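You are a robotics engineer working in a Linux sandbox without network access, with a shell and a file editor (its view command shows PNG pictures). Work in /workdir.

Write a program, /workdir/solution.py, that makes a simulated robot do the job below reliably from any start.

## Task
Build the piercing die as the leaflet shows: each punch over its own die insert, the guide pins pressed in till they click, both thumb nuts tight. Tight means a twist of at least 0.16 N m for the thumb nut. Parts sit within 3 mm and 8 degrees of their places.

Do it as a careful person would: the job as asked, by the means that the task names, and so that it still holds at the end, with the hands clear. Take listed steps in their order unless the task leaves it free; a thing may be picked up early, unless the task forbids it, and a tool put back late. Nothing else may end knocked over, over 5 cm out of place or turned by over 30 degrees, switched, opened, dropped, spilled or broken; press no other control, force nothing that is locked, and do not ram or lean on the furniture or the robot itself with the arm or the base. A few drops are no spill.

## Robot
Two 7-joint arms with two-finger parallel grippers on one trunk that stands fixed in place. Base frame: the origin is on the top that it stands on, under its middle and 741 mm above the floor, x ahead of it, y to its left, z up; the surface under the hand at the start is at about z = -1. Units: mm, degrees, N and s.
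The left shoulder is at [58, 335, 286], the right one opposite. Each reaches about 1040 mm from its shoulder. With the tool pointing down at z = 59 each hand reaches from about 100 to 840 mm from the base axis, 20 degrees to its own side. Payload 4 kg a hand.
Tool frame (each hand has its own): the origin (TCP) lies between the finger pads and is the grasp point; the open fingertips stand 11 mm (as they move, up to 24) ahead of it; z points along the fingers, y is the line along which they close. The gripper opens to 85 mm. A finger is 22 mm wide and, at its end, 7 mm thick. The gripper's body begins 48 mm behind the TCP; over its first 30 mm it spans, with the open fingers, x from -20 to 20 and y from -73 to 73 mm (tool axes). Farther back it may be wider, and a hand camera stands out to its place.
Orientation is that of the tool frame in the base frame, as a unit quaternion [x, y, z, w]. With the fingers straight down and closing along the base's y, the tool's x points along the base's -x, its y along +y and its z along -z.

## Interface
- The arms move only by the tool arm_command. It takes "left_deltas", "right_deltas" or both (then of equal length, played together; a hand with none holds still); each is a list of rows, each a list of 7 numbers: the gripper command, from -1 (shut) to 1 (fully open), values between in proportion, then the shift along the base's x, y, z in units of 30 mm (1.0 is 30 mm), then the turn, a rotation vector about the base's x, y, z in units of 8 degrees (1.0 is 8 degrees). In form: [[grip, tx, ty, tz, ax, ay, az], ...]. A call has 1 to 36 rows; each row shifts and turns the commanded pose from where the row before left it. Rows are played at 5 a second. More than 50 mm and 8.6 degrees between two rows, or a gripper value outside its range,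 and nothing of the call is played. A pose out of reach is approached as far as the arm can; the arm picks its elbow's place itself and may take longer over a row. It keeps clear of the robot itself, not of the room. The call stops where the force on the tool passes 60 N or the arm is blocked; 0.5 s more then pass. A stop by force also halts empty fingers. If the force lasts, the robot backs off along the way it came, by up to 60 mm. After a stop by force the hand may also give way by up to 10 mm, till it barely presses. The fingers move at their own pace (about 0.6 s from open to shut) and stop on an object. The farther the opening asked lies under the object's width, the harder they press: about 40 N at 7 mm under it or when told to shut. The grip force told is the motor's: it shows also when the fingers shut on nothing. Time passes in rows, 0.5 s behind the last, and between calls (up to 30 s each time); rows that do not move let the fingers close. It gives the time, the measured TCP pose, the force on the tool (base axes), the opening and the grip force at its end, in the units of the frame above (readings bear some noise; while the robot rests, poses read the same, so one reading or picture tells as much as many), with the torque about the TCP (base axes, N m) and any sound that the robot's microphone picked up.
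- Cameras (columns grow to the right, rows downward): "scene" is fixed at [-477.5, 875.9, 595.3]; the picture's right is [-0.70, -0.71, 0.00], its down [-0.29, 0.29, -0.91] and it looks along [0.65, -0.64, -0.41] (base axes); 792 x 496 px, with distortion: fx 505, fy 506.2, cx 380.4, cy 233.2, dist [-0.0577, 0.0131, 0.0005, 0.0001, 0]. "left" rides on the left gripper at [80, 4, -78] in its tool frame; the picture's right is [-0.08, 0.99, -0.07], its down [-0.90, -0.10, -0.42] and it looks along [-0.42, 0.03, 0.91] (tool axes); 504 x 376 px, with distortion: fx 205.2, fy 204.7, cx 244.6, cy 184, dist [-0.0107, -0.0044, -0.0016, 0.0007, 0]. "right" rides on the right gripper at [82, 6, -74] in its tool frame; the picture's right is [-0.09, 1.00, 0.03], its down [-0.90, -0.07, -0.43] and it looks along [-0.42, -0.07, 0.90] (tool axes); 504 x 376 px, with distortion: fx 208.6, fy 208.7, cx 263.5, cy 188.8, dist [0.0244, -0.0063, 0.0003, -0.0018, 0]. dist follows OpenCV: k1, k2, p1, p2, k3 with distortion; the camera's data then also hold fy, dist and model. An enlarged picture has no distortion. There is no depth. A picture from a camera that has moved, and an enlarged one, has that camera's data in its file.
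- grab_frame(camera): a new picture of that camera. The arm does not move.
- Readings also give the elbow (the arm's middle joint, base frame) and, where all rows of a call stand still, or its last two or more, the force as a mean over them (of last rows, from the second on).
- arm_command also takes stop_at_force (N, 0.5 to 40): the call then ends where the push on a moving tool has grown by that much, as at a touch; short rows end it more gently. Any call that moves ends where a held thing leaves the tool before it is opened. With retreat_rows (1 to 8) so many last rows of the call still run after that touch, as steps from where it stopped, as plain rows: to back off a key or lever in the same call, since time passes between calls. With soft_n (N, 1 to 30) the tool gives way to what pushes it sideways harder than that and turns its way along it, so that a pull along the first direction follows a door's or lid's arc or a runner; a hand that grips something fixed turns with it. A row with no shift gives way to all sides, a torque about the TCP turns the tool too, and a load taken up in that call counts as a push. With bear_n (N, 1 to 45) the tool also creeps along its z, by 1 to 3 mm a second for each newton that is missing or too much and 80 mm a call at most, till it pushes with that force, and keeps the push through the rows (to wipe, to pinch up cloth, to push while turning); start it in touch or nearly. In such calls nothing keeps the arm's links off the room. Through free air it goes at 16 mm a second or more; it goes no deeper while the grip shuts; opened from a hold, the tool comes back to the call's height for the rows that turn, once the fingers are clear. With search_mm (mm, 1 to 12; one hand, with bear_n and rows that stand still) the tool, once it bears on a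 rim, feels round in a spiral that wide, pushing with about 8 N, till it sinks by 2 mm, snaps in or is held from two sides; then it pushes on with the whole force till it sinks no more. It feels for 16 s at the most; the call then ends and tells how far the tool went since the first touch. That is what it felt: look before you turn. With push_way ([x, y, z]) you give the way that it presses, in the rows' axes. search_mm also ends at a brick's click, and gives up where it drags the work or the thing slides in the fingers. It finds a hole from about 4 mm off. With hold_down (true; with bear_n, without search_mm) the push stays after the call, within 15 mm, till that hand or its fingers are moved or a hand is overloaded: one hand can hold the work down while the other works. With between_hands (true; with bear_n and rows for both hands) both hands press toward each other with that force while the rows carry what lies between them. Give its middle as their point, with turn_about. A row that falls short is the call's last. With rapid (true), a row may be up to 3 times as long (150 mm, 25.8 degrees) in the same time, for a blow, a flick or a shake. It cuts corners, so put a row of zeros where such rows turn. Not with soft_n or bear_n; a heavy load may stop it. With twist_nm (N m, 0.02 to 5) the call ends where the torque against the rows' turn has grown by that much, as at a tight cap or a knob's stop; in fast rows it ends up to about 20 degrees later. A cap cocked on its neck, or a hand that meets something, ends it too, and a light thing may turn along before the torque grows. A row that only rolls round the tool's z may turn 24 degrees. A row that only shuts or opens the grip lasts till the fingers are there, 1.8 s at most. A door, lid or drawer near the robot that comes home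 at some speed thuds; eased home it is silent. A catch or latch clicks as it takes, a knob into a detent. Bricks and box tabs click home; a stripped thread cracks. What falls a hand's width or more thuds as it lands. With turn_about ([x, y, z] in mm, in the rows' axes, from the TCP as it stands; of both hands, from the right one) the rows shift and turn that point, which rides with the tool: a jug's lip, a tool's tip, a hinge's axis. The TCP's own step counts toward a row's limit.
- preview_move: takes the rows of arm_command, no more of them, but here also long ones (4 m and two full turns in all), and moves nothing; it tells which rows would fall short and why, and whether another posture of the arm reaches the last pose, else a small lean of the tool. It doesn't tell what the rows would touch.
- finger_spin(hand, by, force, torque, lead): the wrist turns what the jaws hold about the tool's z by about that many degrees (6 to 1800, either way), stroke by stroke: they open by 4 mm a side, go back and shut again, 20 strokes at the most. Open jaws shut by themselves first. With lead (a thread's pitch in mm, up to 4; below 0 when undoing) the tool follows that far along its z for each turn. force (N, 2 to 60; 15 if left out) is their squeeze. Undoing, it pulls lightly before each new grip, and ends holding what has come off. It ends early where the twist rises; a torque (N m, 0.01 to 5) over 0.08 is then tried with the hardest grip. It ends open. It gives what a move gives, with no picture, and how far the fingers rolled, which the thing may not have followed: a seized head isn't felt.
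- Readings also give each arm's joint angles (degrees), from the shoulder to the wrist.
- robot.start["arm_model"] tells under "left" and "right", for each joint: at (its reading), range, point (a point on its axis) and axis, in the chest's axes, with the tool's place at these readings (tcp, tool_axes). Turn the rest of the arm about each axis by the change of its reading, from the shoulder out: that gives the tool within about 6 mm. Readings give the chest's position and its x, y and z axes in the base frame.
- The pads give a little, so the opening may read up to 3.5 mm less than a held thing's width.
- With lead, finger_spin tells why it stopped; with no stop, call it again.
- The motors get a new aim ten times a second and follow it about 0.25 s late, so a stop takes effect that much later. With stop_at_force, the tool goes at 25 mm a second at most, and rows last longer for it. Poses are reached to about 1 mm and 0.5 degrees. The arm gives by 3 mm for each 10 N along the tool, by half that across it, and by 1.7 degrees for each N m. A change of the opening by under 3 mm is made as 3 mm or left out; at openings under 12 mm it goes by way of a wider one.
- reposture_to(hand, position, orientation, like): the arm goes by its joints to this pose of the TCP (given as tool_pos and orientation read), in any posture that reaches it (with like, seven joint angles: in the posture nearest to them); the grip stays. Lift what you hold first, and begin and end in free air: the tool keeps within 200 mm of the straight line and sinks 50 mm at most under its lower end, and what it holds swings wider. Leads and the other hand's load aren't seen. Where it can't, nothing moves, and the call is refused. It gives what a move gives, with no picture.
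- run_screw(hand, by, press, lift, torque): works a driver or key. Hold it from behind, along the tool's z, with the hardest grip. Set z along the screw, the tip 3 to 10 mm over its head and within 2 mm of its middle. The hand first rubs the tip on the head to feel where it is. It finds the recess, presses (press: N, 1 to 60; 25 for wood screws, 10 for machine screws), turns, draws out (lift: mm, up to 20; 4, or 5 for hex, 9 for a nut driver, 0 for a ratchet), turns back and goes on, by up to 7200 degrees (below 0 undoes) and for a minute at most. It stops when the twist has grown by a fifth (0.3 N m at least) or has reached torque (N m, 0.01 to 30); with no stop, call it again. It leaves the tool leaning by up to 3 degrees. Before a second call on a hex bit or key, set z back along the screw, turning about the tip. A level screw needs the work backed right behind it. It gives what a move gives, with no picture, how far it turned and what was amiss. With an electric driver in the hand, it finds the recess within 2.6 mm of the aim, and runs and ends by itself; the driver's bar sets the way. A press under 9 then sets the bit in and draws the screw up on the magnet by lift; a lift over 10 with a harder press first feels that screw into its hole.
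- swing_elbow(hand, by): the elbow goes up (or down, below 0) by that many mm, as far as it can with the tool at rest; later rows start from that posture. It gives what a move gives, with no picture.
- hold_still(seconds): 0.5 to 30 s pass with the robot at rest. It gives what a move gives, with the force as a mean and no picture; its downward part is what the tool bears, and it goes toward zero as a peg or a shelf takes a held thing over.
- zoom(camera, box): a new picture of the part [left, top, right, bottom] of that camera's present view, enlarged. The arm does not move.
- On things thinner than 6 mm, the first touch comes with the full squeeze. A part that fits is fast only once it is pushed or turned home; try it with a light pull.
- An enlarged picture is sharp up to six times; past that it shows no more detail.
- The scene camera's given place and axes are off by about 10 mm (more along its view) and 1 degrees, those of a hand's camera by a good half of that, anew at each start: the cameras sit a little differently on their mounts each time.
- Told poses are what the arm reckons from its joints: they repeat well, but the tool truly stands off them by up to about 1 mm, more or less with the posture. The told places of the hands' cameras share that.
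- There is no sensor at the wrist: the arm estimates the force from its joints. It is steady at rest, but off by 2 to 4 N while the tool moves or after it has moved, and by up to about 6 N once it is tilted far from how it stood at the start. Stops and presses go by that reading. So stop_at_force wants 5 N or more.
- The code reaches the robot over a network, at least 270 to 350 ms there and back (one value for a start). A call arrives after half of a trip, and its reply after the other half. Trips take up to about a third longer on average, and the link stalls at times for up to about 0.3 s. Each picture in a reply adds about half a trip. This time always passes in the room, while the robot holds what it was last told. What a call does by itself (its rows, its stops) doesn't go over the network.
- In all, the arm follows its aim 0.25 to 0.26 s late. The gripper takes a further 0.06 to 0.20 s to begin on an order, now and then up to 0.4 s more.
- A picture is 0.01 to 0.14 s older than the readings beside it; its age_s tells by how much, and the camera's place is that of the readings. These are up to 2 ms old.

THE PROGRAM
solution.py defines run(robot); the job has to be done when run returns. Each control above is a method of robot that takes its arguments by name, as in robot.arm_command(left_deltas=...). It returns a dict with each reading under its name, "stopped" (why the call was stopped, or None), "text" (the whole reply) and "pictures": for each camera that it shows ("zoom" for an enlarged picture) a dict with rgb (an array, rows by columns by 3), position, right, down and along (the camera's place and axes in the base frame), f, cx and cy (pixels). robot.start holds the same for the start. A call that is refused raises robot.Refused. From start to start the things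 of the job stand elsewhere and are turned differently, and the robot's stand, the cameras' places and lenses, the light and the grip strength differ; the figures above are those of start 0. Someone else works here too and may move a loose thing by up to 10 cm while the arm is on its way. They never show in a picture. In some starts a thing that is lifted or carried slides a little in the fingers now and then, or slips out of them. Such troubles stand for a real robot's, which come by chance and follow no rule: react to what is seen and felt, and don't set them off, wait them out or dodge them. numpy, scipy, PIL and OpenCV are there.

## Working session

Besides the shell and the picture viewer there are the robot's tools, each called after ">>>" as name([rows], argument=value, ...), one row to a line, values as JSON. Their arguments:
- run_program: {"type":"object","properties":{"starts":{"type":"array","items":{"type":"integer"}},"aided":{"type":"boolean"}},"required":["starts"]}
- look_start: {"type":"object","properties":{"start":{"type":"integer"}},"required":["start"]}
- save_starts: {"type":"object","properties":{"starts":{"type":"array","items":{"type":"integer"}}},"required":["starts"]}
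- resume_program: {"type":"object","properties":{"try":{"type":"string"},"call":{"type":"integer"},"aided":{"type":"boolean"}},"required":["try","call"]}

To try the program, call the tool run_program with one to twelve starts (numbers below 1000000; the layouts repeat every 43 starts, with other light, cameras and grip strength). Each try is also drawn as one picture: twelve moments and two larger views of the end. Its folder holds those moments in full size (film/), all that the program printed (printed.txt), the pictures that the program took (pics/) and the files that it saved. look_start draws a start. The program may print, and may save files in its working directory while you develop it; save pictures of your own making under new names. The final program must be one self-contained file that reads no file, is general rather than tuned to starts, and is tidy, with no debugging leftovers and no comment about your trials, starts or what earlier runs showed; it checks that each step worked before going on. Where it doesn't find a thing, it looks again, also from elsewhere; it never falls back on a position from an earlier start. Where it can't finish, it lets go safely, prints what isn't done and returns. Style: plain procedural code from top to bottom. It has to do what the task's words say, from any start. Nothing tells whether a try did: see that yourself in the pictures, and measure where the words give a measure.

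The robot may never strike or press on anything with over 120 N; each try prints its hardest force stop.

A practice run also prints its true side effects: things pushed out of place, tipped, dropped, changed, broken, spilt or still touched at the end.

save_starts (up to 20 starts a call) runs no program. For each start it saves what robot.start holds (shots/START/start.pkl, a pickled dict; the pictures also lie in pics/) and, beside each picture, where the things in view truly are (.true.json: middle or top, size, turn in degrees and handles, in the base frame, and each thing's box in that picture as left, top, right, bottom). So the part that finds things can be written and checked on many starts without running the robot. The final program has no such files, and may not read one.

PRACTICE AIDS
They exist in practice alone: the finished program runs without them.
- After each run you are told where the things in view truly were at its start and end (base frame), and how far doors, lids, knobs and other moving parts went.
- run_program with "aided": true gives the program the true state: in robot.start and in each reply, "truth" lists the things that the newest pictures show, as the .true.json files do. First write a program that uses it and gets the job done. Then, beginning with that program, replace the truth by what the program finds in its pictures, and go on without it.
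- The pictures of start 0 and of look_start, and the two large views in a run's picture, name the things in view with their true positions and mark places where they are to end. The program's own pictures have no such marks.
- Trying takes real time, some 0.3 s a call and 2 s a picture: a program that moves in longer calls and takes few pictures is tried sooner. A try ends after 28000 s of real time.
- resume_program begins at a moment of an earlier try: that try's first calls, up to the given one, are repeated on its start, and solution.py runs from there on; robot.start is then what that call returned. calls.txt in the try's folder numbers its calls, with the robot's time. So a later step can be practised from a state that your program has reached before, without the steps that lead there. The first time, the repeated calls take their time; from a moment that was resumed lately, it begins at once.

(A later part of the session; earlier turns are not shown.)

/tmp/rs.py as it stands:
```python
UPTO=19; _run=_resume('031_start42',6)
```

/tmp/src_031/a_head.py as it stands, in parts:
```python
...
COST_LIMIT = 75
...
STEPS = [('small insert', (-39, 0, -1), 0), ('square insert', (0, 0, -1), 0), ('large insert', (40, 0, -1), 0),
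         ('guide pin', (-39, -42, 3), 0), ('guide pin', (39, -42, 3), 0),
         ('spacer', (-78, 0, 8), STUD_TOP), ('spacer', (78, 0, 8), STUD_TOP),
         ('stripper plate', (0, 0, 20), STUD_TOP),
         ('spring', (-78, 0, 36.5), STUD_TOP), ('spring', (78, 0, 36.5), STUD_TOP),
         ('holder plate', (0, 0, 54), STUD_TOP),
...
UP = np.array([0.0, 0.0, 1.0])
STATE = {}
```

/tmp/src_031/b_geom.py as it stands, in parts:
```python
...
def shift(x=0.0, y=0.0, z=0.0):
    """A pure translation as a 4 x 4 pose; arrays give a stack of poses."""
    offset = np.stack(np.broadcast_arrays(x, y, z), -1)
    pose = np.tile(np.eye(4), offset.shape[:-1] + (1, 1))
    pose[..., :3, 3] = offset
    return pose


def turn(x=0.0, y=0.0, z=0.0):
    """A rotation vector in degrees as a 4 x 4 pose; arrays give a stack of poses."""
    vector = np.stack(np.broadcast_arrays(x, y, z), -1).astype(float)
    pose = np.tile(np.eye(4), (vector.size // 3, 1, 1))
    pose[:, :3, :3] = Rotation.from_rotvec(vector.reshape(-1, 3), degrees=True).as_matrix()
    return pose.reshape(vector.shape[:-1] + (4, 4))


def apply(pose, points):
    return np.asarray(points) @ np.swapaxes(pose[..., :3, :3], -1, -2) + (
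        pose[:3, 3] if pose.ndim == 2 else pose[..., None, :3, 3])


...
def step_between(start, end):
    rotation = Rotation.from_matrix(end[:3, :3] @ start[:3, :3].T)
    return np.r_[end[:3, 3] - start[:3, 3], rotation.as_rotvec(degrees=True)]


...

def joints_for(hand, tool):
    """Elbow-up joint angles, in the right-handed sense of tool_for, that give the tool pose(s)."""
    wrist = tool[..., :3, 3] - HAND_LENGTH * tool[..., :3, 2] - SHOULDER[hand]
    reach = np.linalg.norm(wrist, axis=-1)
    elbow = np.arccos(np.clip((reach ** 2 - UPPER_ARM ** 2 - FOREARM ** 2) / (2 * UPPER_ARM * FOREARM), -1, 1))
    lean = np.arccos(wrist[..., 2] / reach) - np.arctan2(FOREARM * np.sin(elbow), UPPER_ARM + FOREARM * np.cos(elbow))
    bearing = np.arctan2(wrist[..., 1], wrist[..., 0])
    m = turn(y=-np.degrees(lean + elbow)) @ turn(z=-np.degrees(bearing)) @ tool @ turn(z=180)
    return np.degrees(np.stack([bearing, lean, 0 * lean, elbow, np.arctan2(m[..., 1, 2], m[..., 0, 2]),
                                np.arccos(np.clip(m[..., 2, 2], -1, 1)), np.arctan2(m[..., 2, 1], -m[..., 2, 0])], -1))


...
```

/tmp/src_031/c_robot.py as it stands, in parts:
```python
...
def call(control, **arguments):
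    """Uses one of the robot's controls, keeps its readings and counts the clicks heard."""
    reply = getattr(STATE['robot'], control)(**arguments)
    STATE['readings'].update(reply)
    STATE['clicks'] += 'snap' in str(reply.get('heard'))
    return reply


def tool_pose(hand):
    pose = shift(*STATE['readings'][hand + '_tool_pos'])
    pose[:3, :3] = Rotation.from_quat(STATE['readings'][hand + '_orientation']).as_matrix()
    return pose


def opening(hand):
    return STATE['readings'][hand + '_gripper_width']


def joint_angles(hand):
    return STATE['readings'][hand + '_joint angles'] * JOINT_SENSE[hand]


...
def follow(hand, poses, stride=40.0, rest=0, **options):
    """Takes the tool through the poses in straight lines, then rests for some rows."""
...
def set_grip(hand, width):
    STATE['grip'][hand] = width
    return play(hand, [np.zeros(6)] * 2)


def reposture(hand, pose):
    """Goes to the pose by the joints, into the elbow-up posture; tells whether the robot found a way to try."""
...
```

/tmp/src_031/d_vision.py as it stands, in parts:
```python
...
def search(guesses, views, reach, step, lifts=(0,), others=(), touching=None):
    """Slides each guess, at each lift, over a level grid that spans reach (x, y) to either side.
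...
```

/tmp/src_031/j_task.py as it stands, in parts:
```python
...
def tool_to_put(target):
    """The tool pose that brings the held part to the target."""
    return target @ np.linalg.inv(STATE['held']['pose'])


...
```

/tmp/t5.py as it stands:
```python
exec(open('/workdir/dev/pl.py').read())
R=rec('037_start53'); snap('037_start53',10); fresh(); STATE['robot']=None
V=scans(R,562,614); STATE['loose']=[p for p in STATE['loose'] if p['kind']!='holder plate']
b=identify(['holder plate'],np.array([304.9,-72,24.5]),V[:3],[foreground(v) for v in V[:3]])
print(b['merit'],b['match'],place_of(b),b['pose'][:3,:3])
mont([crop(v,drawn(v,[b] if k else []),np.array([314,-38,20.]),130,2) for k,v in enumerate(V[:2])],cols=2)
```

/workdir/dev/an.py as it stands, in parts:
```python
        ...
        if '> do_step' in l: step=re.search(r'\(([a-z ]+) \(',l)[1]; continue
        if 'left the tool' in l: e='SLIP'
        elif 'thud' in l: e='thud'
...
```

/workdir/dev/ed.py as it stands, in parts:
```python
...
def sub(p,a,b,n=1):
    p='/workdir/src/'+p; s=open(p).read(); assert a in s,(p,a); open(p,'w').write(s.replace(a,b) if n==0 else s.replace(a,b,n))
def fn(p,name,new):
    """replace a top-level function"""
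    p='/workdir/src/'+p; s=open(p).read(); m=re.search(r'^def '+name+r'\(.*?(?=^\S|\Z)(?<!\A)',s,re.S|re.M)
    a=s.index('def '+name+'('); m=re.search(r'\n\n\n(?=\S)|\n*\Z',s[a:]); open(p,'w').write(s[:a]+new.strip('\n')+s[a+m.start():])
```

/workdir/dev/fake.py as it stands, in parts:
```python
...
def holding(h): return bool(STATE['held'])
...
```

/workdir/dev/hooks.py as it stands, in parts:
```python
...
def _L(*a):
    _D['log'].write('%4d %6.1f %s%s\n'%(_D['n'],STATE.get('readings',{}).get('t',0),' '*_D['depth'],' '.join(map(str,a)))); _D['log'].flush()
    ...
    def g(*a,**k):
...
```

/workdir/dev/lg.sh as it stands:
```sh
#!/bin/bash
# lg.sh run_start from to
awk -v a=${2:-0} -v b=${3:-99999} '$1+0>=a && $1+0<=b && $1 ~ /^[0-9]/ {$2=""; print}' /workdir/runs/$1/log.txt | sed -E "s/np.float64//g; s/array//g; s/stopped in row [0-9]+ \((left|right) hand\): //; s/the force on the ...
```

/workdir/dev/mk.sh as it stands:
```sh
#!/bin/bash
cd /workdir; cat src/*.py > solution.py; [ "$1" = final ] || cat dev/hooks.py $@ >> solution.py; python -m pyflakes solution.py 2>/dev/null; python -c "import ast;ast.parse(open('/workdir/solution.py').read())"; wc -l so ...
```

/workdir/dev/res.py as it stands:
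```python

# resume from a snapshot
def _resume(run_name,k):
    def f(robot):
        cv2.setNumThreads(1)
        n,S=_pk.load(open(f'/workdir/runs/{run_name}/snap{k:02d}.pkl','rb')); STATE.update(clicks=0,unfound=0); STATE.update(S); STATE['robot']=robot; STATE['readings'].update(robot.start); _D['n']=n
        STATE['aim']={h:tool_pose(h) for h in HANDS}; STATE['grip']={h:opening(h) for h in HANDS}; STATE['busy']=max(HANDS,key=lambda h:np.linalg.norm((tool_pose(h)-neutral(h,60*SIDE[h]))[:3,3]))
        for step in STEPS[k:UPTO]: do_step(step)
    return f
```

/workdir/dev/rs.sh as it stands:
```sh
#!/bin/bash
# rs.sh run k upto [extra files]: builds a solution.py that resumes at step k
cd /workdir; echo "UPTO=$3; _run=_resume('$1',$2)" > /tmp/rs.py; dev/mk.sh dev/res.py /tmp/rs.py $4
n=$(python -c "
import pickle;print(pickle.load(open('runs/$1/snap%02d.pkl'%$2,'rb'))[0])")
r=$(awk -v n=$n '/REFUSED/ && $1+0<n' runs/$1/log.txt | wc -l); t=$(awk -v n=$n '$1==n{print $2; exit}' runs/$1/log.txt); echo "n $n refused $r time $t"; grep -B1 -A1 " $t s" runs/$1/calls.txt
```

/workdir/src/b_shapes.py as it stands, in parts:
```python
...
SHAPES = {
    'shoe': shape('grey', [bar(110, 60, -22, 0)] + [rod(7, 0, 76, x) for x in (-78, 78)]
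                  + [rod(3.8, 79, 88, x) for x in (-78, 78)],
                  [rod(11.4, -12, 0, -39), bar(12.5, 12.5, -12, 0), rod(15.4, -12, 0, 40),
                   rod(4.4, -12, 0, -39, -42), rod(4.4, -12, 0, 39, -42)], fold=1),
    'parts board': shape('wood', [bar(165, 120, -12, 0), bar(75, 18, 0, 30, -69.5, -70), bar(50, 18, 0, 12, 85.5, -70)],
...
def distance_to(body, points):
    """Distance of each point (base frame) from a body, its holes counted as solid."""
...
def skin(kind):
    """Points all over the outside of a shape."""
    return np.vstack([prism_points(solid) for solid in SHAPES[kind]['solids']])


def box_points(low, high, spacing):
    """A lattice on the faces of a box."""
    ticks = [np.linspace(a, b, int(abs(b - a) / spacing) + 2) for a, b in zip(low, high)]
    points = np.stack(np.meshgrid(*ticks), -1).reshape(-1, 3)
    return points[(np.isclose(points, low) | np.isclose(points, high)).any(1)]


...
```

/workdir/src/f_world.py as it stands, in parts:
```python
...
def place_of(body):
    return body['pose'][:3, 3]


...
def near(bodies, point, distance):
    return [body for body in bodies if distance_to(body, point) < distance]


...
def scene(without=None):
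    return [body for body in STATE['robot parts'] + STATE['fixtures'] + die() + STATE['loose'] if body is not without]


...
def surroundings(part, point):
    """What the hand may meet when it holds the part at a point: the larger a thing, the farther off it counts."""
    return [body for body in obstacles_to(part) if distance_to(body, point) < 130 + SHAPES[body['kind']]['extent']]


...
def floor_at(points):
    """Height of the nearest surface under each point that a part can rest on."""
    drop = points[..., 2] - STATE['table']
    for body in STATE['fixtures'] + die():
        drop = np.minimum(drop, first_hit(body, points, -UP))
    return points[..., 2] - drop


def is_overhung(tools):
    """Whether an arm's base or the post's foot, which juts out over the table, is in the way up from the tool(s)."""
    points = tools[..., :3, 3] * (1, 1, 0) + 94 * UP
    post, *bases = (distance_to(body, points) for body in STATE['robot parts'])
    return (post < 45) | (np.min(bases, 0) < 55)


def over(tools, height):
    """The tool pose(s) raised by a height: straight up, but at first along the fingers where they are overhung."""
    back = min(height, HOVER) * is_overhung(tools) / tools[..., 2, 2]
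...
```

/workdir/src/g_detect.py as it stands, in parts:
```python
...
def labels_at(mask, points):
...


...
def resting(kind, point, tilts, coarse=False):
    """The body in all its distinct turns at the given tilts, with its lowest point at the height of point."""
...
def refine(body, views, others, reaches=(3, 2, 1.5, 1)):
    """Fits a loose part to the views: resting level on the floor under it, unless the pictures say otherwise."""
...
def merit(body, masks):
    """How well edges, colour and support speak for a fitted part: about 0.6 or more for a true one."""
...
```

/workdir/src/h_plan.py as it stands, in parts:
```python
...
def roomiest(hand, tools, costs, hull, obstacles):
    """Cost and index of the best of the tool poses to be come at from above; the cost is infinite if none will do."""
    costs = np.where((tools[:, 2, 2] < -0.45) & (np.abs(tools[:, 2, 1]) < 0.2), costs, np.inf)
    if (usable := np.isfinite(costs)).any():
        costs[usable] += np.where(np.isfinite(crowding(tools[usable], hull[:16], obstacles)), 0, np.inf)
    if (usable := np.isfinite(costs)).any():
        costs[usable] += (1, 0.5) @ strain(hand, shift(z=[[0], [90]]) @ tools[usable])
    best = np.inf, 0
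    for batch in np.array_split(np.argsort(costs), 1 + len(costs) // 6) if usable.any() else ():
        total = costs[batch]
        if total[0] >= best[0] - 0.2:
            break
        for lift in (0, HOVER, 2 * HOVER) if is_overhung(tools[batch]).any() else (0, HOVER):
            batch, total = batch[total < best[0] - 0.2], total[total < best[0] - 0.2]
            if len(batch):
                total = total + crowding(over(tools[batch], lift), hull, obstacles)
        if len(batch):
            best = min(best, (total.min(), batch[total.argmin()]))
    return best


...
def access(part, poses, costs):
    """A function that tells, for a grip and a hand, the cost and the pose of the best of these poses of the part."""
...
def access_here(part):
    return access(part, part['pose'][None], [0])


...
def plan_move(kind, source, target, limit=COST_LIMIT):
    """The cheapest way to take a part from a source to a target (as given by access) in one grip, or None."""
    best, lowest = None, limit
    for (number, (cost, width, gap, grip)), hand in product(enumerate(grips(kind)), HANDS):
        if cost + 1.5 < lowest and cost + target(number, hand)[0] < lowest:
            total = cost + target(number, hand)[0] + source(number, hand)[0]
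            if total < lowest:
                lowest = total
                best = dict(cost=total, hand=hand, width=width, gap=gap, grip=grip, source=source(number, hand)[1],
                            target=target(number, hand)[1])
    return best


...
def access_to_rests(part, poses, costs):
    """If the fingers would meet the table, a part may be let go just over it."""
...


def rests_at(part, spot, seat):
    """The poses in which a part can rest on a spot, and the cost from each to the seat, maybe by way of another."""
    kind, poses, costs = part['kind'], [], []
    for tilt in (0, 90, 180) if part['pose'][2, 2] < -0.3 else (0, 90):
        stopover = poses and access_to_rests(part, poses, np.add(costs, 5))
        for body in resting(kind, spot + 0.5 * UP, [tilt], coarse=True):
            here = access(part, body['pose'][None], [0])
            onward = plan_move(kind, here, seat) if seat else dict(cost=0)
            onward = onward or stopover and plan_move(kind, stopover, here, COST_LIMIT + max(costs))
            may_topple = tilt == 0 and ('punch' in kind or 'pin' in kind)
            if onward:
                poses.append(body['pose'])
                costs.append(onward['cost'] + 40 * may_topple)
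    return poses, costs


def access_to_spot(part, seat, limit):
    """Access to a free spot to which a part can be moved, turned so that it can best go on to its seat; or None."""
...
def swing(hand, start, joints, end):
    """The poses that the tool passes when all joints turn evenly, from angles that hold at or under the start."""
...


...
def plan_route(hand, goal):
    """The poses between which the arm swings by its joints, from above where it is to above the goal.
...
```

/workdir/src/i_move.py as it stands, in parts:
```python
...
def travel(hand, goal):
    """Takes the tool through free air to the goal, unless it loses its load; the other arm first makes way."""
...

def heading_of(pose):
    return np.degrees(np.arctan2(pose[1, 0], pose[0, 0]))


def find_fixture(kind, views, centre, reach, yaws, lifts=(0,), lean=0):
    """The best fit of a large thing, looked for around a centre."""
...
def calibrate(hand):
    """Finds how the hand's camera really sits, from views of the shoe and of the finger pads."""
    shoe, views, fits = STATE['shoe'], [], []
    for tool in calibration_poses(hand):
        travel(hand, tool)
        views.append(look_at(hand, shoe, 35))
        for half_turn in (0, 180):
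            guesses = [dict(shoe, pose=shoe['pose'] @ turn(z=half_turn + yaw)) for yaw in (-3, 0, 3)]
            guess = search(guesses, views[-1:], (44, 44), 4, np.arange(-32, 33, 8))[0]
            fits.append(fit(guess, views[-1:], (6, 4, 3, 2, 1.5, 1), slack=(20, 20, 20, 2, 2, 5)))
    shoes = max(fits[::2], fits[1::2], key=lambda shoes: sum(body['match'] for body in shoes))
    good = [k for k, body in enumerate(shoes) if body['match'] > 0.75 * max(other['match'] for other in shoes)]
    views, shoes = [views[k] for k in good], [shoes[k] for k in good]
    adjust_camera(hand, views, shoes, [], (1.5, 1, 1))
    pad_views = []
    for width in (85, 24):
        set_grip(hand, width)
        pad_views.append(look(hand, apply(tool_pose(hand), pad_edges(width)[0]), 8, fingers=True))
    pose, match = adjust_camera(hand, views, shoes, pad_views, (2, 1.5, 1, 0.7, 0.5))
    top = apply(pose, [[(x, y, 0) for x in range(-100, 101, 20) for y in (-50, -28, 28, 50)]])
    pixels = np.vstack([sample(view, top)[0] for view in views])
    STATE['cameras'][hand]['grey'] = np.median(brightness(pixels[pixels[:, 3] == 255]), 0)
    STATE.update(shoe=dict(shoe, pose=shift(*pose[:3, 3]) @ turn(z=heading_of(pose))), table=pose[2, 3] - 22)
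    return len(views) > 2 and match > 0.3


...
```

View /tmp/m.png

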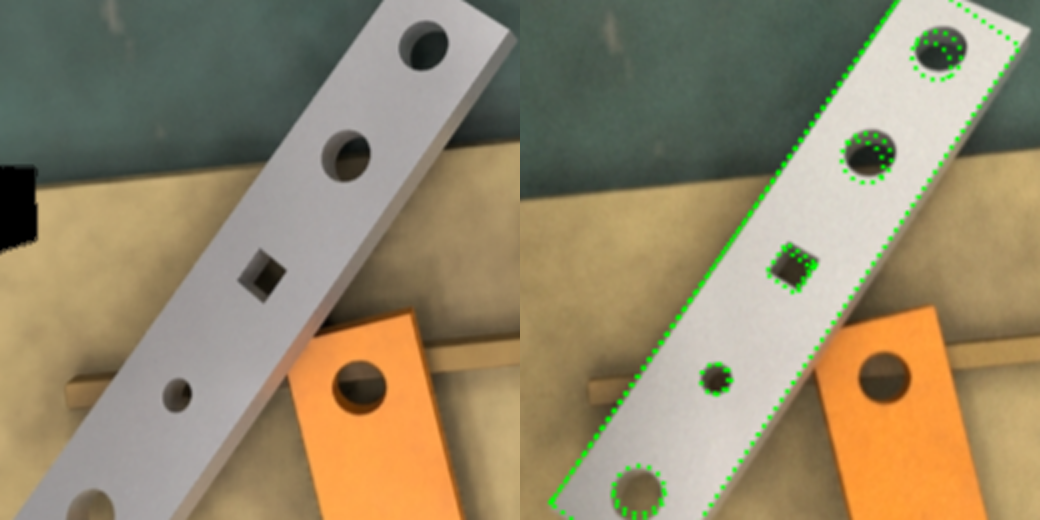

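```bash
cd /workdir; W=260 dev/lg.sh 037_start46 748 783 | grep -v "< set_aside\|> shove\|< shove" | head -40; echo; W=200 dev/lg.sh 037_start52 788 840 | head -50
```

```text
749 < put_down -> None cpu1
749 > fit_part <thumb nut [380.0 80.2 1.1 t0.2 h45.2] m0.89/114> (thumb nut (78 0 87) 89) fn
752 . arm {saf12} [380.0 80.2 62.4] F [1.4 1.5 1.8] w 36.8
754 recheck (v754) -> True <thumb nut [379.7 80.1 -0.0 h40.6] m0.80/165>
756 . arm {saf8} [379.5 80.5 18.9] F [0.3 1.8 1.8] w 40.8
757 recheck (v754 v757) -> True <thumb nut [379.7 80.0 -0.0 h53.9] m0.82/328>
760 < pick_up -> <plan right c2.4 w29 gap12 grip[0.0 -0.0 19.4 t180.0 h-0.0] target[191.7 -40.1 102.2 h64.4]> cpu1
763 . arm {saf12} [192.0 -39.6 155.3] F [0.4 1.0 1.5] w 29.6
764 check_grip right -> True <thumb nut [-0.9 -0.4 19.4 t179.8 h0.1] m0.80/108>
765 shoe v765 True <shoe [268.8 -54.0 15.1 h169.7] m0.55/683>
766 . arm {saf12} [192.2 -39.6 136.2] F [1.0 -0.2 0.1] w 29.6
767 check_grip right -> True <thumb nut [-0.8 -0.5 19.4 t179.9 h0.0] m0.78/106>
768 shoe v768 True <shoe [268.6 -54.2 15.0 h169.7] m0.57/625>
769 > screw_on right (thumb nut (78 0 87) 89)
770 . arm {saf6} [193.0 -39.7 130.5] F [0.1 0.3 1.4] w 28.9 TOUCH
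771 . arm {saf6} [192.8 -39.8 130.5] F [0.1 0.4 1.2] w 28.9 TOUCH
772 . fin {'by': 1800 'torque': 0.25} [192.9 -40.6 130.8] F [1.1 1.1 0.4] w 43.6 fingers rolled: 930.0 strokes: 6
773 . fin {'by': 1800 'torque': 0.25} [192.2 -40.5 128.3] F [0.8 0.7 1.5] w 0.0 heard: thud fingers rolled: 180.0 strokes: 2 stopped: the grip shut on nothing
773 spin right 1800 4 -> False
774 shoe v774 True <shoe [268.6 -53.8 15.0 h169.7] m0.95/214>
775 seen_in_place (thumb nut (78 0 87) 89) 10 -> None
776 . arm {saf8} [192.0 -40.2 126.7] F [1.3 0.7 1.0] w 0.0 TOUCH
777 . arm {saf8} [192.0 -40.3 126.7] F [1.3 0.6 1.1] w 0.0 TOUCH
779 . arm {saf12} [192.0 -40.6 141.6] F [1.0 1.0 -0.4] w 0.0
779 < screw_on -> False
779 > put_down right ([379.7 80.1 -0.0 h55.6])
781 < put_down -> None
781 < fit_part -> False cpu4
781 > seek

790 shoe v790 True <shoe [378.0 58.7 13.0 h0.2] m0.60/410>
791 seen_in_place (collar (78 0 65.2) 89) 0.6 -> <collar [77.9 -0.1 65.8 t0.2 h0.0] m0.83/181>
791 < fit_part -> True cpu2
791 > do_step (backing plate (0 0 75.3) 89)
791 > fit_part <backing plate [260.3 -391.2 13.0 h88.9] m0.80/2897> (backing plate (0 0 75.3) 89) fn
795 . arm {saf12} [260.2 -387.6 70.9] F [0.8 -1.0 1.0] w 26.0
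797 recheck (v797) -> True <backing plate [260.3 -391.2 13.5 t0.8 h89.2] m0.84/598>
800 . arm {saf12} [260.4 -384.8 70.8] F [0.0 -1.4 0.7] w 68.5
802 recheck (v802) -> True <backing plate [259.9 -391.2 13.6 t0.2 h89.1] m0.88/559>
806 . arm {saf12} [259.4 -392.1 72.5] F [-0.9 -2.8 -0.2] w 29.2
808 recheck (v808) -> True <backing plate [260.3 -392.1 14.2 t0.6 h88.8] m0.86/634>
812 . arm {saf12} [259.8 -384.7 71.8] F [-0.1 -0.8 0.9] w 68.5
814 recheck (v814) -> True <backing plate [260.4 -391.4 13.4 t0.2 h89.0] m0.89/537>
814 < pick_up -> None cpu2
814 < fit_part -> False cpu2
814 > fit_part <backing plate [260.4 -391.4 13.4 t0.2 h89.0] m0.89/537> (backing plate (0 0 75.3) 89) fn
818 . arm {saf12} [260.3 -392.1 73.1] F [0.0 -1.6 0.7] w 68.5
820 recheck (v820) -> True <backing plate [260.3 -391.8 14.3 t0.5 h88.8] m0.87/634>
824 . arm {saf12} [260.0 -384.9 71.9] F [0.2 -2.1 0.9] w 68.5
826 recheck (v826) -> True <backing plate [260.3 -391.2 13.5 t0.3 h89.0] m0.88/545>
830 . arm {saf12} [260.0 -391.6 73.0] F [-0.1 -2.2 1.2] w 68.5
832 recheck (v832) -> True <backing plate [260.3 -391.9 14.1 t0.2 h88.8] m0.86/628>
836 . arm {saf12} [260.6 -385.2 70.5] F [-2.1 -0.7 1.3] w 68.5
838 recheck (v838) -> True <backing plate [260.1 -391.3 13.4 t0.2 h89.0] m0.88/548>
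838 < pick_up -> None cpu3
838 < fit_part -> False cpu3
838 > fit_part <backing plate [260.1 -391.3 13.4 t0.2 h89.0] m0.88/548> (backing plate (0 0 75.3) 89) fn
```

```bash
cd /workdir; cat > dev/nuts.py <<'EOF'
import re,glob,sys,numpy as np
for f in sorted(sum((glob.glob('/workdir/runs/%s/log.txt'%a) for a in sys.argv[1:]),[])):
    L=open(f).read().split('\n')
    for i,l in enumerate(L):
        if m:=re.search(r'check_grip (\w+) -> True <thumb nut \[(\S+) (\S+) (\S+) t(\S+)',l): g=np.array(m.groups()[1:],float); h=m[1]
        if m:=re.search(r'<shoe \[(\S+) (\S+) (\S+)',l): sz=float(m[3])
        if '> screw_on' in l:
            out=[]; z=None
            for k in range(i+1,i+40):
                if '< screw_on' in L[k]: break
                if m:=re.search(r'\. (arm|fin) .*?\} \[(\S+), (\S+), (\S+)\] F \[(\S+), (\S+), (\S+)\]',L[k]):
                    v=np.array(m.groups()[1:],float)
                    if m[1]=='arm' and not out: z=v[2]-g[2]-sz-87; F=v[3:]
                    if m[1]=='fin': out.append('%s/%.1f'%(re.search(r'rolled: (\S+)',L[k])[1][:-2],v[2]-g[2]-sz-87))
            print(f.split('/')[3][9:],h[0],g[:2],'%.1f'%z,'F%.0f'%F[2],*out[:2],end=' | ')
    print()
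EOF
python dev/nuts.py '028*' '031*' '037*'
```

```text
26 r [-1. -0.] 8.2 F-0 940/4.0 720/0.9 | 26 r [-0.3  0. ] 8.8 F0 980/6.6 720/4.6 | 

28 l [-0.4  0.2] 6.9 F2 860/4.0 830/2.6 | 28 l [0.3 0.1] 8.7 F-0 810/6.6 900/3.4 | 
29 r [-0.1 -0.1] 8.4 F0 930/4.2 720/1.3 | 29 r [-0.3 -0.3] 9.0 F0 950/4.5 720/2.7 | 
30 l [-0.2 -0. ] 8.0 F1 1030/4.7 910/1.3 | 30 r [-0.2 -0.3] 7.2 F1 800/4.7 720/2.1 | 
31 r [-0.5  0.1] 7.2 F1 990/3.7 900/1.5 | 31 l [ 0.  -0.4] 8.2 F3 1030/4.0 910/-0.4 | 
32 l [-0.5 -0. ] 8.4 F0 1020/5.4 890/2.0 | 32 r [-0.1 -0.6] 8.1 F-1 910/5.8 890/3.6 | 
63 l [-0.6  0.3] 8.3 F1 950/5.4 720/3.5 | 63 l [0.4 0.3] 8.2 F0 860/5.9 900/3.4 | 
33 l [-0.2 -0.2] 7.4 F0 910/4.3 900/1.7 | 33 r [-0.2  0. ] 7.9 F1 950/3.9 900/-0.4 | 
34 l [-0.6 -0. ] 8.6 F-1 960/3.8 720/-0.2 | 34 l [-0.5 -0.2] 7.5 F-2 940/3.7 720/0.3 | 
35 l [0.  0.1] 7.6 F-0 1020/4.2 720/1.5 | 35 l [-0.4  0.1] 7.9 F1 1030/5.1 740/3.8 | 
36 l [-0.5  0.3] 6.7 F4 1030/2.7 910/-0.2 | 
37 l [-0.2  0.1] 7.3 F-1 910/1.8 900/-2.2 | 37 r [ 0. -0.] 8.5 F1 870/4.5 720/2.3 | 
38 l [-0.5  0.1] 9.3 F4 1030/7.9 900/6.7 | 38 l [-0.3  0. ] 7.8 F5 1030/6.5 930/5.1 | 

40 l [-0.1  0.2] 7.9 F1 960/4.0 890/1.1 | 40 l [-0.1  0.1] 7.7 F0 930/5.1 720/2.3 | 
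41 l [0.1 0. ] 8.6 F1 1030/4.5 760/2.2 | 41 l [0.  0.4] 8.3 F2 1030/4.0 890/0.6 | 

44 l [-0.2 -0.1] 8.7 F2 910/4.9 900/1.7 | 44 l [-0.2 -0.3] 9.1 F2 950/5.5 900/2.7 | 
45 l [-0.4 -0.6] 8.3 F2 890/5.4 900/1.8 | 45 l [-0.  -0.3] 9.0 F2 870/5.9 720/3.2 | 
46 r [-0.4 -0.3] 8.3 F1 890/5.7 900/3.5 | 46 r [-0.8 -0.5] 9.1 F1 930/9.4 180/6.9 | 46 r [ 0.1 -0.4] 7.5 F3 930/4.3 720/2.2 | 
47 l [-0.2 -0.2] 7.9 F2 900/5.2 900/2.1 | 47 l [-0.2  0.3] 8.2 F3 960/5.5 720/3.9 | 
48 l [ 0.2 -0. ] 8.4 F3 920/6.8 900/5.8 | 48 l [-0.4 -0.1] 8.0 F2 940/5.5 900/4.4 | 
49 l [-0.8 -0.6] 8.3 F2 980/5.4 900/3.5 | 49 l [-0.1 -0.3] 8.0 F2 1030/5.5 770/3.7 | 
50 l [-0.2  0.2] 7.4 F-0 1020/3.1 890/-0.5 | 50 l [-0.1  0. ] 8.2 F0 1030/4.1 780/2.3 | 
51 l [-0.5  0.1] 8.4 F1 1030/4.4 920/2.9 | 51 l [-0.5  0.1] 7.0 F2 1030/4.4 940/1.9 | 
52 l [0.3 0. ] 8.2 F2 1030/4.3 920/1.9 | 52 l [-0.5  0.4] 8.2 F1 1020/4.9 900/1.9 | 
```

```bash
cd /workdir; cat > /tmp/e4.py <<'EOF'
exec(open('/workdir/dev/ed.py').read())
fn('h_plan.py','rests_at','''def rests_at(part, spot, seat):
    """The poses in which a part can rest on a spot, and the cost from each to the seat, maybe by way of another."""
    kind, others, poses, costs = part['kind'], surroundings(part, spot), [], []
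    for tilt in (0, 90, 180) if part['pose'][2, 2] < -0.3 else (0, 90):
        stopover = access_to_rests(part, poses, np.add(costs, 5)) if poses else None
        for body in resting(kind, spot + 0.5 * UP, [tilt], coarse=True):
            if any(distance_to(other, apply(body['pose'], skin(kind)) + 8 * UP).min() < 6 for other in others):
                continue
            here = access(part, body['pose'][None], [0])
            onward = plan_move(kind, here, seat) if seat else dict(cost=0)
            onward = onward or stopover and plan_move(kind, stopover, here, COST_LIMIT + max(costs))
            may_topple = tilt == 0 and ('punch' in kind or 'pin' in kind)
            if onward:
                poses.append(body['pose'])
                costs.append(onward['cost'] + 40 * may_topple)
    return poses, costs
''')
sub('h_plan.py','''    costs = np.where((tools[:, 2, 2] < -0.45) & (np.abs(tools[:, 2, 1]) < 0.2), costs, np.inf)
''','''    askew = np.where(tools[:, 2, 2] < -0.45, np.abs(tools[:, 2, 1]), np.inf)
    costs = np.where(askew < askew.min() + 0.2, costs + 10 * (askew > 0.2), np.inf)
''')
fn('f_world.py', 'is_overhung', '''def is_overhung(tools):
    """Whether the way straight up from the tool pose(s) is barred.

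    It is so under the post's foot, which juts out, beside an arm's base, and for a finger that reaches under a part.
    """
    points = tools[..., :3, 3] * (1, 1, 0) + 94 * UP
    post, *bases = (distance_to(body, points) for body in STATE['robot parts'])
    return (post < 45) | (np.min(bases, 0) < 55) | (np.abs(tools[..., 2, 1]) > 0.2)
''')
sub('h_plan.py','''                best = dict(cost=total, hand=hand, width=width, gap=gap, grip=grip, source=source(number, hand)[1],
                            target=target(number, hand)[1])
    return best
''','''                best = dict(cost=total, hand=hand, number=number, width=width, gap=gap, grip=grip,
                            source=source(number, hand)[1], target=target(number, hand)[1])
    return best


def revised(plan, source):
    """A plan with its hand and grip kept, for a source that is known better now; None if that would cost much more."""
    cost, pose = source(plan['number'], plan['hand'])
    return dict(plan, source=pose) if cost < plan['cost'] + 2 else None
''')
sub('j_task.py','''    views = []
    for _ in range(4):
        plan = plan_move(part['kind'], access_here(part), target)
''','''    views, plan = [], None
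    for looks in range(5):
        here = access_here(part)
        plan = looks > 1 and revised(plan, here) or plan_move(part['kind'], here, target)
''')
fn('g_detect.py','identify','''def tipped(plate):
    """A plate in the slants that it may take where it has fallen across other things, at the height of the table."""
    frame = shift(*place_of(plate)[:2], STATE['table']) @ turn(z=heading_of(plate['pose']))
    slants = product((-4, 0, 4, 176, 180, 184), (0, 7, -7, 15, -15, 25, -25, 35, -35), (0, 20, -20, 45, -45, 90))
    return [dict(plate, pose=frame @ turn(z=yaw) @ turn(y=pitch) @ turn(x=roll)) for yaw, pitch, roll in slants]


def identify(kinds, point, views, masks):
    """The part of one of the kinds that best explains the pictures around a point."""
    others = near(scene(), point, 70)
    shown = [k for k, mask in enumerate(masks) if labels_at(mask, point[None, None])[0, 0]]
    shown = sorted(shown, key=lambda k: np.linalg.norm(place_of(views[k]) - point))[:4]
    views, masks = [views[k] for k in shown], [masks[k] for k in shown]
    floors = floor_at(point + box_points((-24, -24, 15), (24, 24, 15), 3)) - STATE['table']

    def improved(best, guesses, reach, step, lifts):
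        for guess in search(guesses, views[:3], (reach, reach), step, lifts, touching=point)[:3] if guesses else ():
            body = refine(guess, views, others, (1.3 * step, step, 1.5, 1))
            best = max(best, dict(body, merit=merit(body, masks)), key=lambda found: found['merit'])
        return best

    best = dict(kind='nothing', merit=-1)
    for tilt_groups in (((0, 180), (90,)), ((22, 158), (45, 135), (68, 112))) if shown else ():
        for kind, tilts in product(kinds, tilt_groups):
            step, lifts = 2.4, np.unique(np.round(floors / 4)) * 4
            if 'plate' in kind:
                step, lifts = 5, np.union1d(lifts, [20])
            guesses = resting(kind, np.r_[point[:2], STATE['table']], tilts)
            best = improved(best, guesses, SHAPES[kind]['extent'] + 6, step, lifts)
        if best['merit'] > 0.68:
            return best
    return improved(best, tipped(best), 36, 3, range(10, 121, 10)) if 'plate' in best['kind'] else best
''')
s=open('/workdir/src/i_move.py').read()
h='''def heading_of(pose):
    return np.degrees(np.arctan2(pose[1, 0], pose[0, 0]))


'''
sub('i_move.py',h,'')
sub('b_geom.py','def joints_for(',h+'def joints_for(')
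EOF
python /tmp/e4.py; dev/mk.sh; cat >> /tmp/t5.py <<'EOF'
t=time.time(); STATE['loose'].append(b); print(sim(b,STEPS[10]))
EOF
time python /tmp/t5.py
```

```text
2060 solution.py
0.8540712263894104 0.9073986116011504 [317.97 -41.36  25.69] [[ 0.57 -0.78 -0.25]
 [ 0.82  0.5   0.29]
 [-0.11 -0.37  0.92]]
right c15 w38 gap12 tilt 22>0 at [281. 204.] 2s
real	0m7.329s
user	0m7.111s
sys	0m0.195s
```

```bash
cd /workdir; cat > /tmp/x.py <<'EOF'

# test: let go of the held plate at offsets from its place over the die
_drops=[None,(0,55,8),(35,-40,-20),(0,12,5),(60,75,60)]
_line_up=line_up
def line_up(hand,target,lift):
    d=_drops.pop(0) if _drops else None
    if d is None and _drops: d=_drops.pop(0)
    if d:
        travel(hand, shift(z=lift+25)@tool_to_put(STATE['shoe']['pose']@shift(d[0],d[1])@turn(z=d[2])@target))
        set_grip(hand,60); set_grip(hand,0); return False
    return _line_up(hand,target,lift)
EOF
dev/rs.sh 037_start53 10 11 /tmp/x.py | head -3; grep -n " 562 " runs/037_start53/log.txt | head -1 | cut -c1-60; sed -n '559,563p' runs/037_start53/calls.txt
```

```text
2081 solution.py
n 546 refused 2 time 1050.5
541 1048.7 s arm_command
477: 562 1089.3   < put_down -> None  
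559 1087.5 s arm_command
560 1089.3 s arm_command
561 1090.6 s arm_command
562 1096.2 s reposture_to
563 1102.1 s reposture_to
```

>>> resume_program(try="037_start53", call=560)

```text
start 53: the program ran to its end; ended at 1487 s after 245 calls; force stops 0; side effects: none; picture: runs/038_start53/film.png
truly, at the start (base frame, mm): die shoe middle [281.0, 204.0, 54.0], turned -41.0 degrees; small round die insert middle [104.0, 489.0, 10.0], turned 8.0 degrees; small round piercing punch middle [70.0, 543.0, 25.0], turned -107.0 degrees; square die insert middle [315.0, 508.0, 22.0], turned 65.0 degrees; square piercing punch middle [242.0, 552.0, 37.0], turned 76.0 degrees; large round die insert middle [192.0, -153.0, 22.0], turned -39.0 degrees; large round piercing punch middle [236.0, 412.0, 25.0], turned 145.0 degrees; pillar spacer middle [212.0, -257.0, 19.0], turned 151.0 degrees; urethane spring middle [292.0, 596.0, 23.0], turned -98.0 degrees; pillar collar middle [391.0, 559.0, 17.0], turned 126.0 degrees; pillar spacer middle [165.0, 518.0, 19.0], turned 98.0 degrees; urethane spring middle [145.0, 433.0, 23.0], turned 135.0 degrees; pillar collar middle [87.0, -226.0, 5.0], turned -89.0 degrees; stripper plate middle [449.0, -112.0, 23.0], turned -96.0 degrees; punch holder plate middle [294.0, -144.0, 24.0], turned 100.0 degrees; backing plate middle [362.0, -148.0, 23.0], turned -76.0 degrees
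truly, at the end (base frame, mm): die shoe middle [281.0, 205.0, 54.0], turned -41.0 degrees; small round piercing punch middle [70.0, 543.0, 25.0], turned -107.0 degrees; square die insert middle [281.0, 205.0, 20.0], turned 49.0 degrees; square piercing punch middle [242.0, 552.0, 37.0], turned 76.0 degrees; large round die insert middle [311.0, 179.0, 20.0], turned 16.0 degrees; large round piercing punch middle [236.0, 412.0, 25.0], turned 145.0 degrees; urethane spring middle [339.0, 153.0, 57.0], turned -150.0 degrees; pillar collar middle [391.0, 559.0, 17.0], turned 126.0 degrees; pillar spacer middle [222.0, 256.0, 29.0], turned 17.0 degrees; urethane spring middle [222.0, 255.0, 57.0], turned 62.0 degrees; pillar collar middle [87.0, -226.0, 5.0], turned -89.0 degrees; stripper plate middle [280.0, 204.0, 41.0], turned -41.0 degrees; punch holder plate middle [281.0, 205.0, 75.0], turned -41.0 degrees; backing plate middle [221.0, 40.0, 3.0], turned -158.0 degrees; guide pin middle [282.0, 147.0, 24.0], turned -77.0 degrees; thumb nut middle [164.0, -63.0, 9.0], turned -147.0 degrees
```

```bash
cd /workdir; W=190 dev/lg.sh 038_start53 0 99999 | grep "fit_part\|set_aside <\|plan_shove\|find_parts\|thud\|pick_up ->\|seen_in\|access_to_spot" | head -52
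```

```text
546 > fit_part <holder plate [294.9 -143.5 21.6 h100.0] m0.72/3783> (holder plate (0 0 54) 89) fn
550 < pick_up -> None
550 < fit_part -> False
575 find_parts (v553 v561 v569) (holder plate) (114.9 -363.5) (474.9 76.5) 0.5 -> () missing []
575 > set_aside <holder plate [310.5 -38.2 19.5 t7.4 h55.8] m0.80/3029> fn
575 access_to_spot <holder plate [310.5 -38.2 19.5 t7.4 h55.8] m0.80/3029> fn inf -> None cpu2
575 > set_aside <backing plate [362.8 -147.5 20.6 h104.0] m0.83/3307>
575 access_to_spot <backing plate [362.8 -147.5 20.6 h104.0] m0.83/3307> None inf -> fn cpu2
585 < pick_up -> <plan right c5.2 w38 gap12 grip[0.0 -0.0 20.5 t180.0 h-0.0] target[220.0 40.0 2.5 h22.5]>
595 > fit_part <holder plate [310.5 -38.2 19.5 t7.4 h55.8] m0.80/3029> (holder plate (0 0 54) 89) fn
606 < pick_up -> <plan right c2.5 w38 gap12 grip[0.0 0.0 16.5 t180.0 h-0.0] target[281.0 204.5 74.6 h-41.2]>
610 . arm {} [317.6 245.8 155.8] F [-0.9 -0.5 0.1] w 60.0 heard: thud
613 < fit_part -> False
638 find_parts (v616 v624 v632) (holder plate) (137.5 25.9) (497.5 465.9) 0.5 -> () missing []
638 > fit_part <holder plate [318.3 246.2 25.3 h-33.2] m0.91/2993> (holder plate (0 0 54) 89) fn
649 < pick_up -> <plan right c15.1 w38 gap5 grip[6.5 -0.0 18.5 t180.0 h180.0] target[281.3 204.1 74.1 h-41.3]>
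656 < fit_part -> False
681 find_parts (v659 v667 v675) (holder plate) (101.1 -69.0) (461.1 371.0) 0.5 -> () missing []
681 > fit_part <holder plate [256.5 73.4 11.6 h-38.0] m0.87/2816> (holder plate (0 0 54) 89) fn
692 < pick_up -> <plan right c4.1 w38 gap12 grip[-0.0 -0.0 20.5 t180.0 h180.0] target[281.2 204.6 74.1 h-41.3]>
699 < fit_part -> False
724 find_parts (v702 v710 v718) (holder plate) (108.8 -6.7) (468.8 433.3) 0.5 -> () missing []
724 > fit_part <holder plate [349.9 293.5 3.1 h-29.6] m0.90/1524> (holder plate (0 0 54) 89) fn
735 < pick_up -> <plan right c3.5 w38 gap12 grip[0.0 0.0 18.5 t180.0 h180.0] target[281.3 204.3 74.3 h-41.3]>
741 < fit_part -> False
766 find_parts (v744 v752 v760) (holder plate) (195.7 0.6) (555.7 440.6) 0.5 -> () missing []
766 > fit_part <holder plate [373.0 224.9 31.7 t17.2 h15.3] m0.86/2610> (holder plate (0 0 54) 89) fn
776 < pick_up -> <plan left c3.7 w38 gap12 grip[0.0 0.0 16.5 t180.0 h-0.0] target[280.9 204.3 74.0 h-41.3]>
791 seen_in_place (holder plate (0 0 54) 89) 1.2 -> <holder plate [0.1 0.4 54.9 t0.7 h0.1] m0.94/681>
791 < fit_part -> True cpu1
```

```bash
cd /workdir; cat dev/hooks.py | tail -50
```

```text
def _wrap(name,post=None,enter=False):
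    f=globals().get(name)
    if f is None: return
    def g(*a,**k):
        head=name+' '+' '.join(_s(x) for x in a); t=_tm.process_time()
        if name in('do_step',) and _D['rec']:
            _pk.dump((_D['n'],{k:v for k,v in STATE.items() if k!='robot'}|{'readings':{k:v for k,v in STATE['readings'].items() if k!='pictures'}}),open('snap%02d.pkl'%len(STATE['built']),'wb'))
        if enter: _L('>',head)
        _D['depth']+=1
        try: r=f(*a,**k)
        finally: _D['depth']-=1
        t=_tm.process_time()-t
        _L('< '+name if enter else head,'->',_s(r),post(*a) if post else '','cpu%.0f'%t if t>1 else ''); return r
    globals()[name]=g
for _n in 'explore do_step fit_part pick_up set_aside seek line_up lower press screw_on put_down shove'.split(): _wrap(_n,enter=True)
for _n in 'travel find_fixture access_to_spot plan_shove spin'.split(): _wrap(_n)
def _tru(step,*a):
    T=_D['truth'] or []; sh=[t for t in T if 'shoe' in t['name']]
    if not sh: return ''
    S=shift(*sh[0]['centre'][:2],sh[0]['foot_top_z'][0]+22)@turn(z=sh[0]['yaw'])
    return 'TRUE '+' '.join('%s t%s'%(np.round(local(S,t['centre'])-step[1]),t.get('tilt')) for t in T if all(w in t['name'] for w in step[0].split()) and np.linalg.norm(local(S,t['centre'])-step[1])<70)
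_wrap('seen_in_place',_tru)
_wrap('calibrate',lambda h:(step_between(STATE['cameras'][h]['told'],STATE['cameras'][h]['mount']),round(STATE['cameras'][h]['scale'],4),_s(STATE['shoe'])))
_wrap('adjust_camera',lambda h,v,s,*a:[round(float(b['match']),2) for b in s])
_wrap('recheck',lambda p,*a:_s(p)); _wrap('check_grip',lambda *a:_s(STATE['held'])); _wrap('locate_shoe',lambda *a:_s(STATE['shoe']))
_wrap('find_parts',lambda *a:'missing %s\n'%missing_kinds()+'\n'.join('      '+_s(b) for b in STATE['loose']))
_call=call
def call(control,**a):
    try: r=_call(control,**a)
    except STATE['robot'].Refused as e:
        _L('REFUSED',control,e)
        if _D['rec']: _pk.dump((control,None),_D['rec'])
        _D['n']+=1; raise
    _D['n']+=1
    if r.get('truth'): _D['truth']=r['truth']
    if _D['rec']:
        q=dict(r); q['pictures']={c:dict(p,rgb=cv2.imencode('.png',p['rgb'],[cv2.IMWRITE_PNG_COMPRESSION,1])[1]) for c,p in (r.get('pictures') or {}).items()}; _pk.dump((control,q),_D['rec']); _D['rec'].flush()
    ex=[l[:400] for l in r['text'].split('\n') if not l.startswith(('left_','right_','chest','t:','stops so','head pan')) and 'joints allow' not in l] if control!='zoom' else []
    opt={k:v for k,v in a.items() if k in('stop_at_force','bear_n','search_mm','by','torque','twist_nm','soft_n')}
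    h=a.get('hand') or ('left' if 'left_deltas' in a else 'right')
    if ex or opt: _L(' .',control[:3],opt,r[h+'_tool_pos'],'F',r[h+'_ft_force'],'M',r[h+'_ft_torque'][2],'w',r[h+'_gripper_width'],*ex)
    return r
_zoomed=zoomed
def zoomed(*a,**k): return dict(_zoomed(*a,**k),n=_D['n'])
_run=run
def run(robot):
    _D.update(log=open('log.txt','w'),rec=open('rec.pkl','wb')); _pk.dump(dict(robot.start),open('start.pkl','wb'))
    try: _run(robot)
    except Exception: _L(_tb.format_exc()); print(_tb.format_exc()[-300:])
    finally: _L('END cpu',round(_tm.process_time()),'MB',_rs.getrusage(0).ru_maxrss//1024,'built',len(STATE['built']))
```

```bash
cd /workdir; df -h /workdir | tail -1; du -sh runs; cat > dev/stress.py <<'EOF'

# test build only: opens the fingers under way now and then, to exercise the recovery
_travel=travel; _X=dict(rng=None,drops=0)
def travel(hand,goal):
    if _X['rng'] is None: _X['rng']=np.random.default_rng(int(abs(STATE['robot'].start['pictures']['left']['f'])*1000))
    rng=_X['rng']; far=np.linalg.norm(step_between(tool_pose(hand),goal)[:2])>80
    if holding(hand) and far and _X['drops']<9 and rng.random()<0.27:
        route=plan_route(hand,goal)
        if len(route)==2:
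            _X['drops']+=1
            follow(hand,[route[0]],stride=30)
            path=swing(hand,tool_pose(hand),joint_angles(hand),route[1]); k=int(rng.integers(22,30) if rng.random()<0.55 else rng.integers(3,22))
            reposture(hand,path[k-3]); rows=[]; w=opening(hand)
            for j in range(k-3,k+3):
                s=step_between(path[min(j,29)],path[min(j+1,29)])/(30,30,30,8,8,8)
                rows.append([-1 if j<k else (w+10)/42.5-1]+(s/max(1,np.linalg.norm(s[3:]))).tolist())
            call('arm_command',**{hand+'_deltas':rows}); STATE['aim'][hand]=tool_pose(hand); _L('DROP',STATE['held']['kind'],k,tool_pose(hand)[:3,3].round())
            set_grip(hand,0)
            if not holding(hand): return False
    return _travel(hand,goal)
EOF
sed -i "s/        if 'left the tool' in l: e='SLIP'/        if 'left the tool' in l: e='SLIP'\n        elif ' DROP ' in l: e='DROP'/" dev/an.py
dev/mk.sh; cd dev; python fake.py | tail -1; cd ..; dev/mk.sh dev/stress.py; awk 'length>120' src/*.py
```

```text
/dev/vda        252G   23G   59G  29% /
22G	runs
2060 solution.py
The die is built.
2080 solution.py
```

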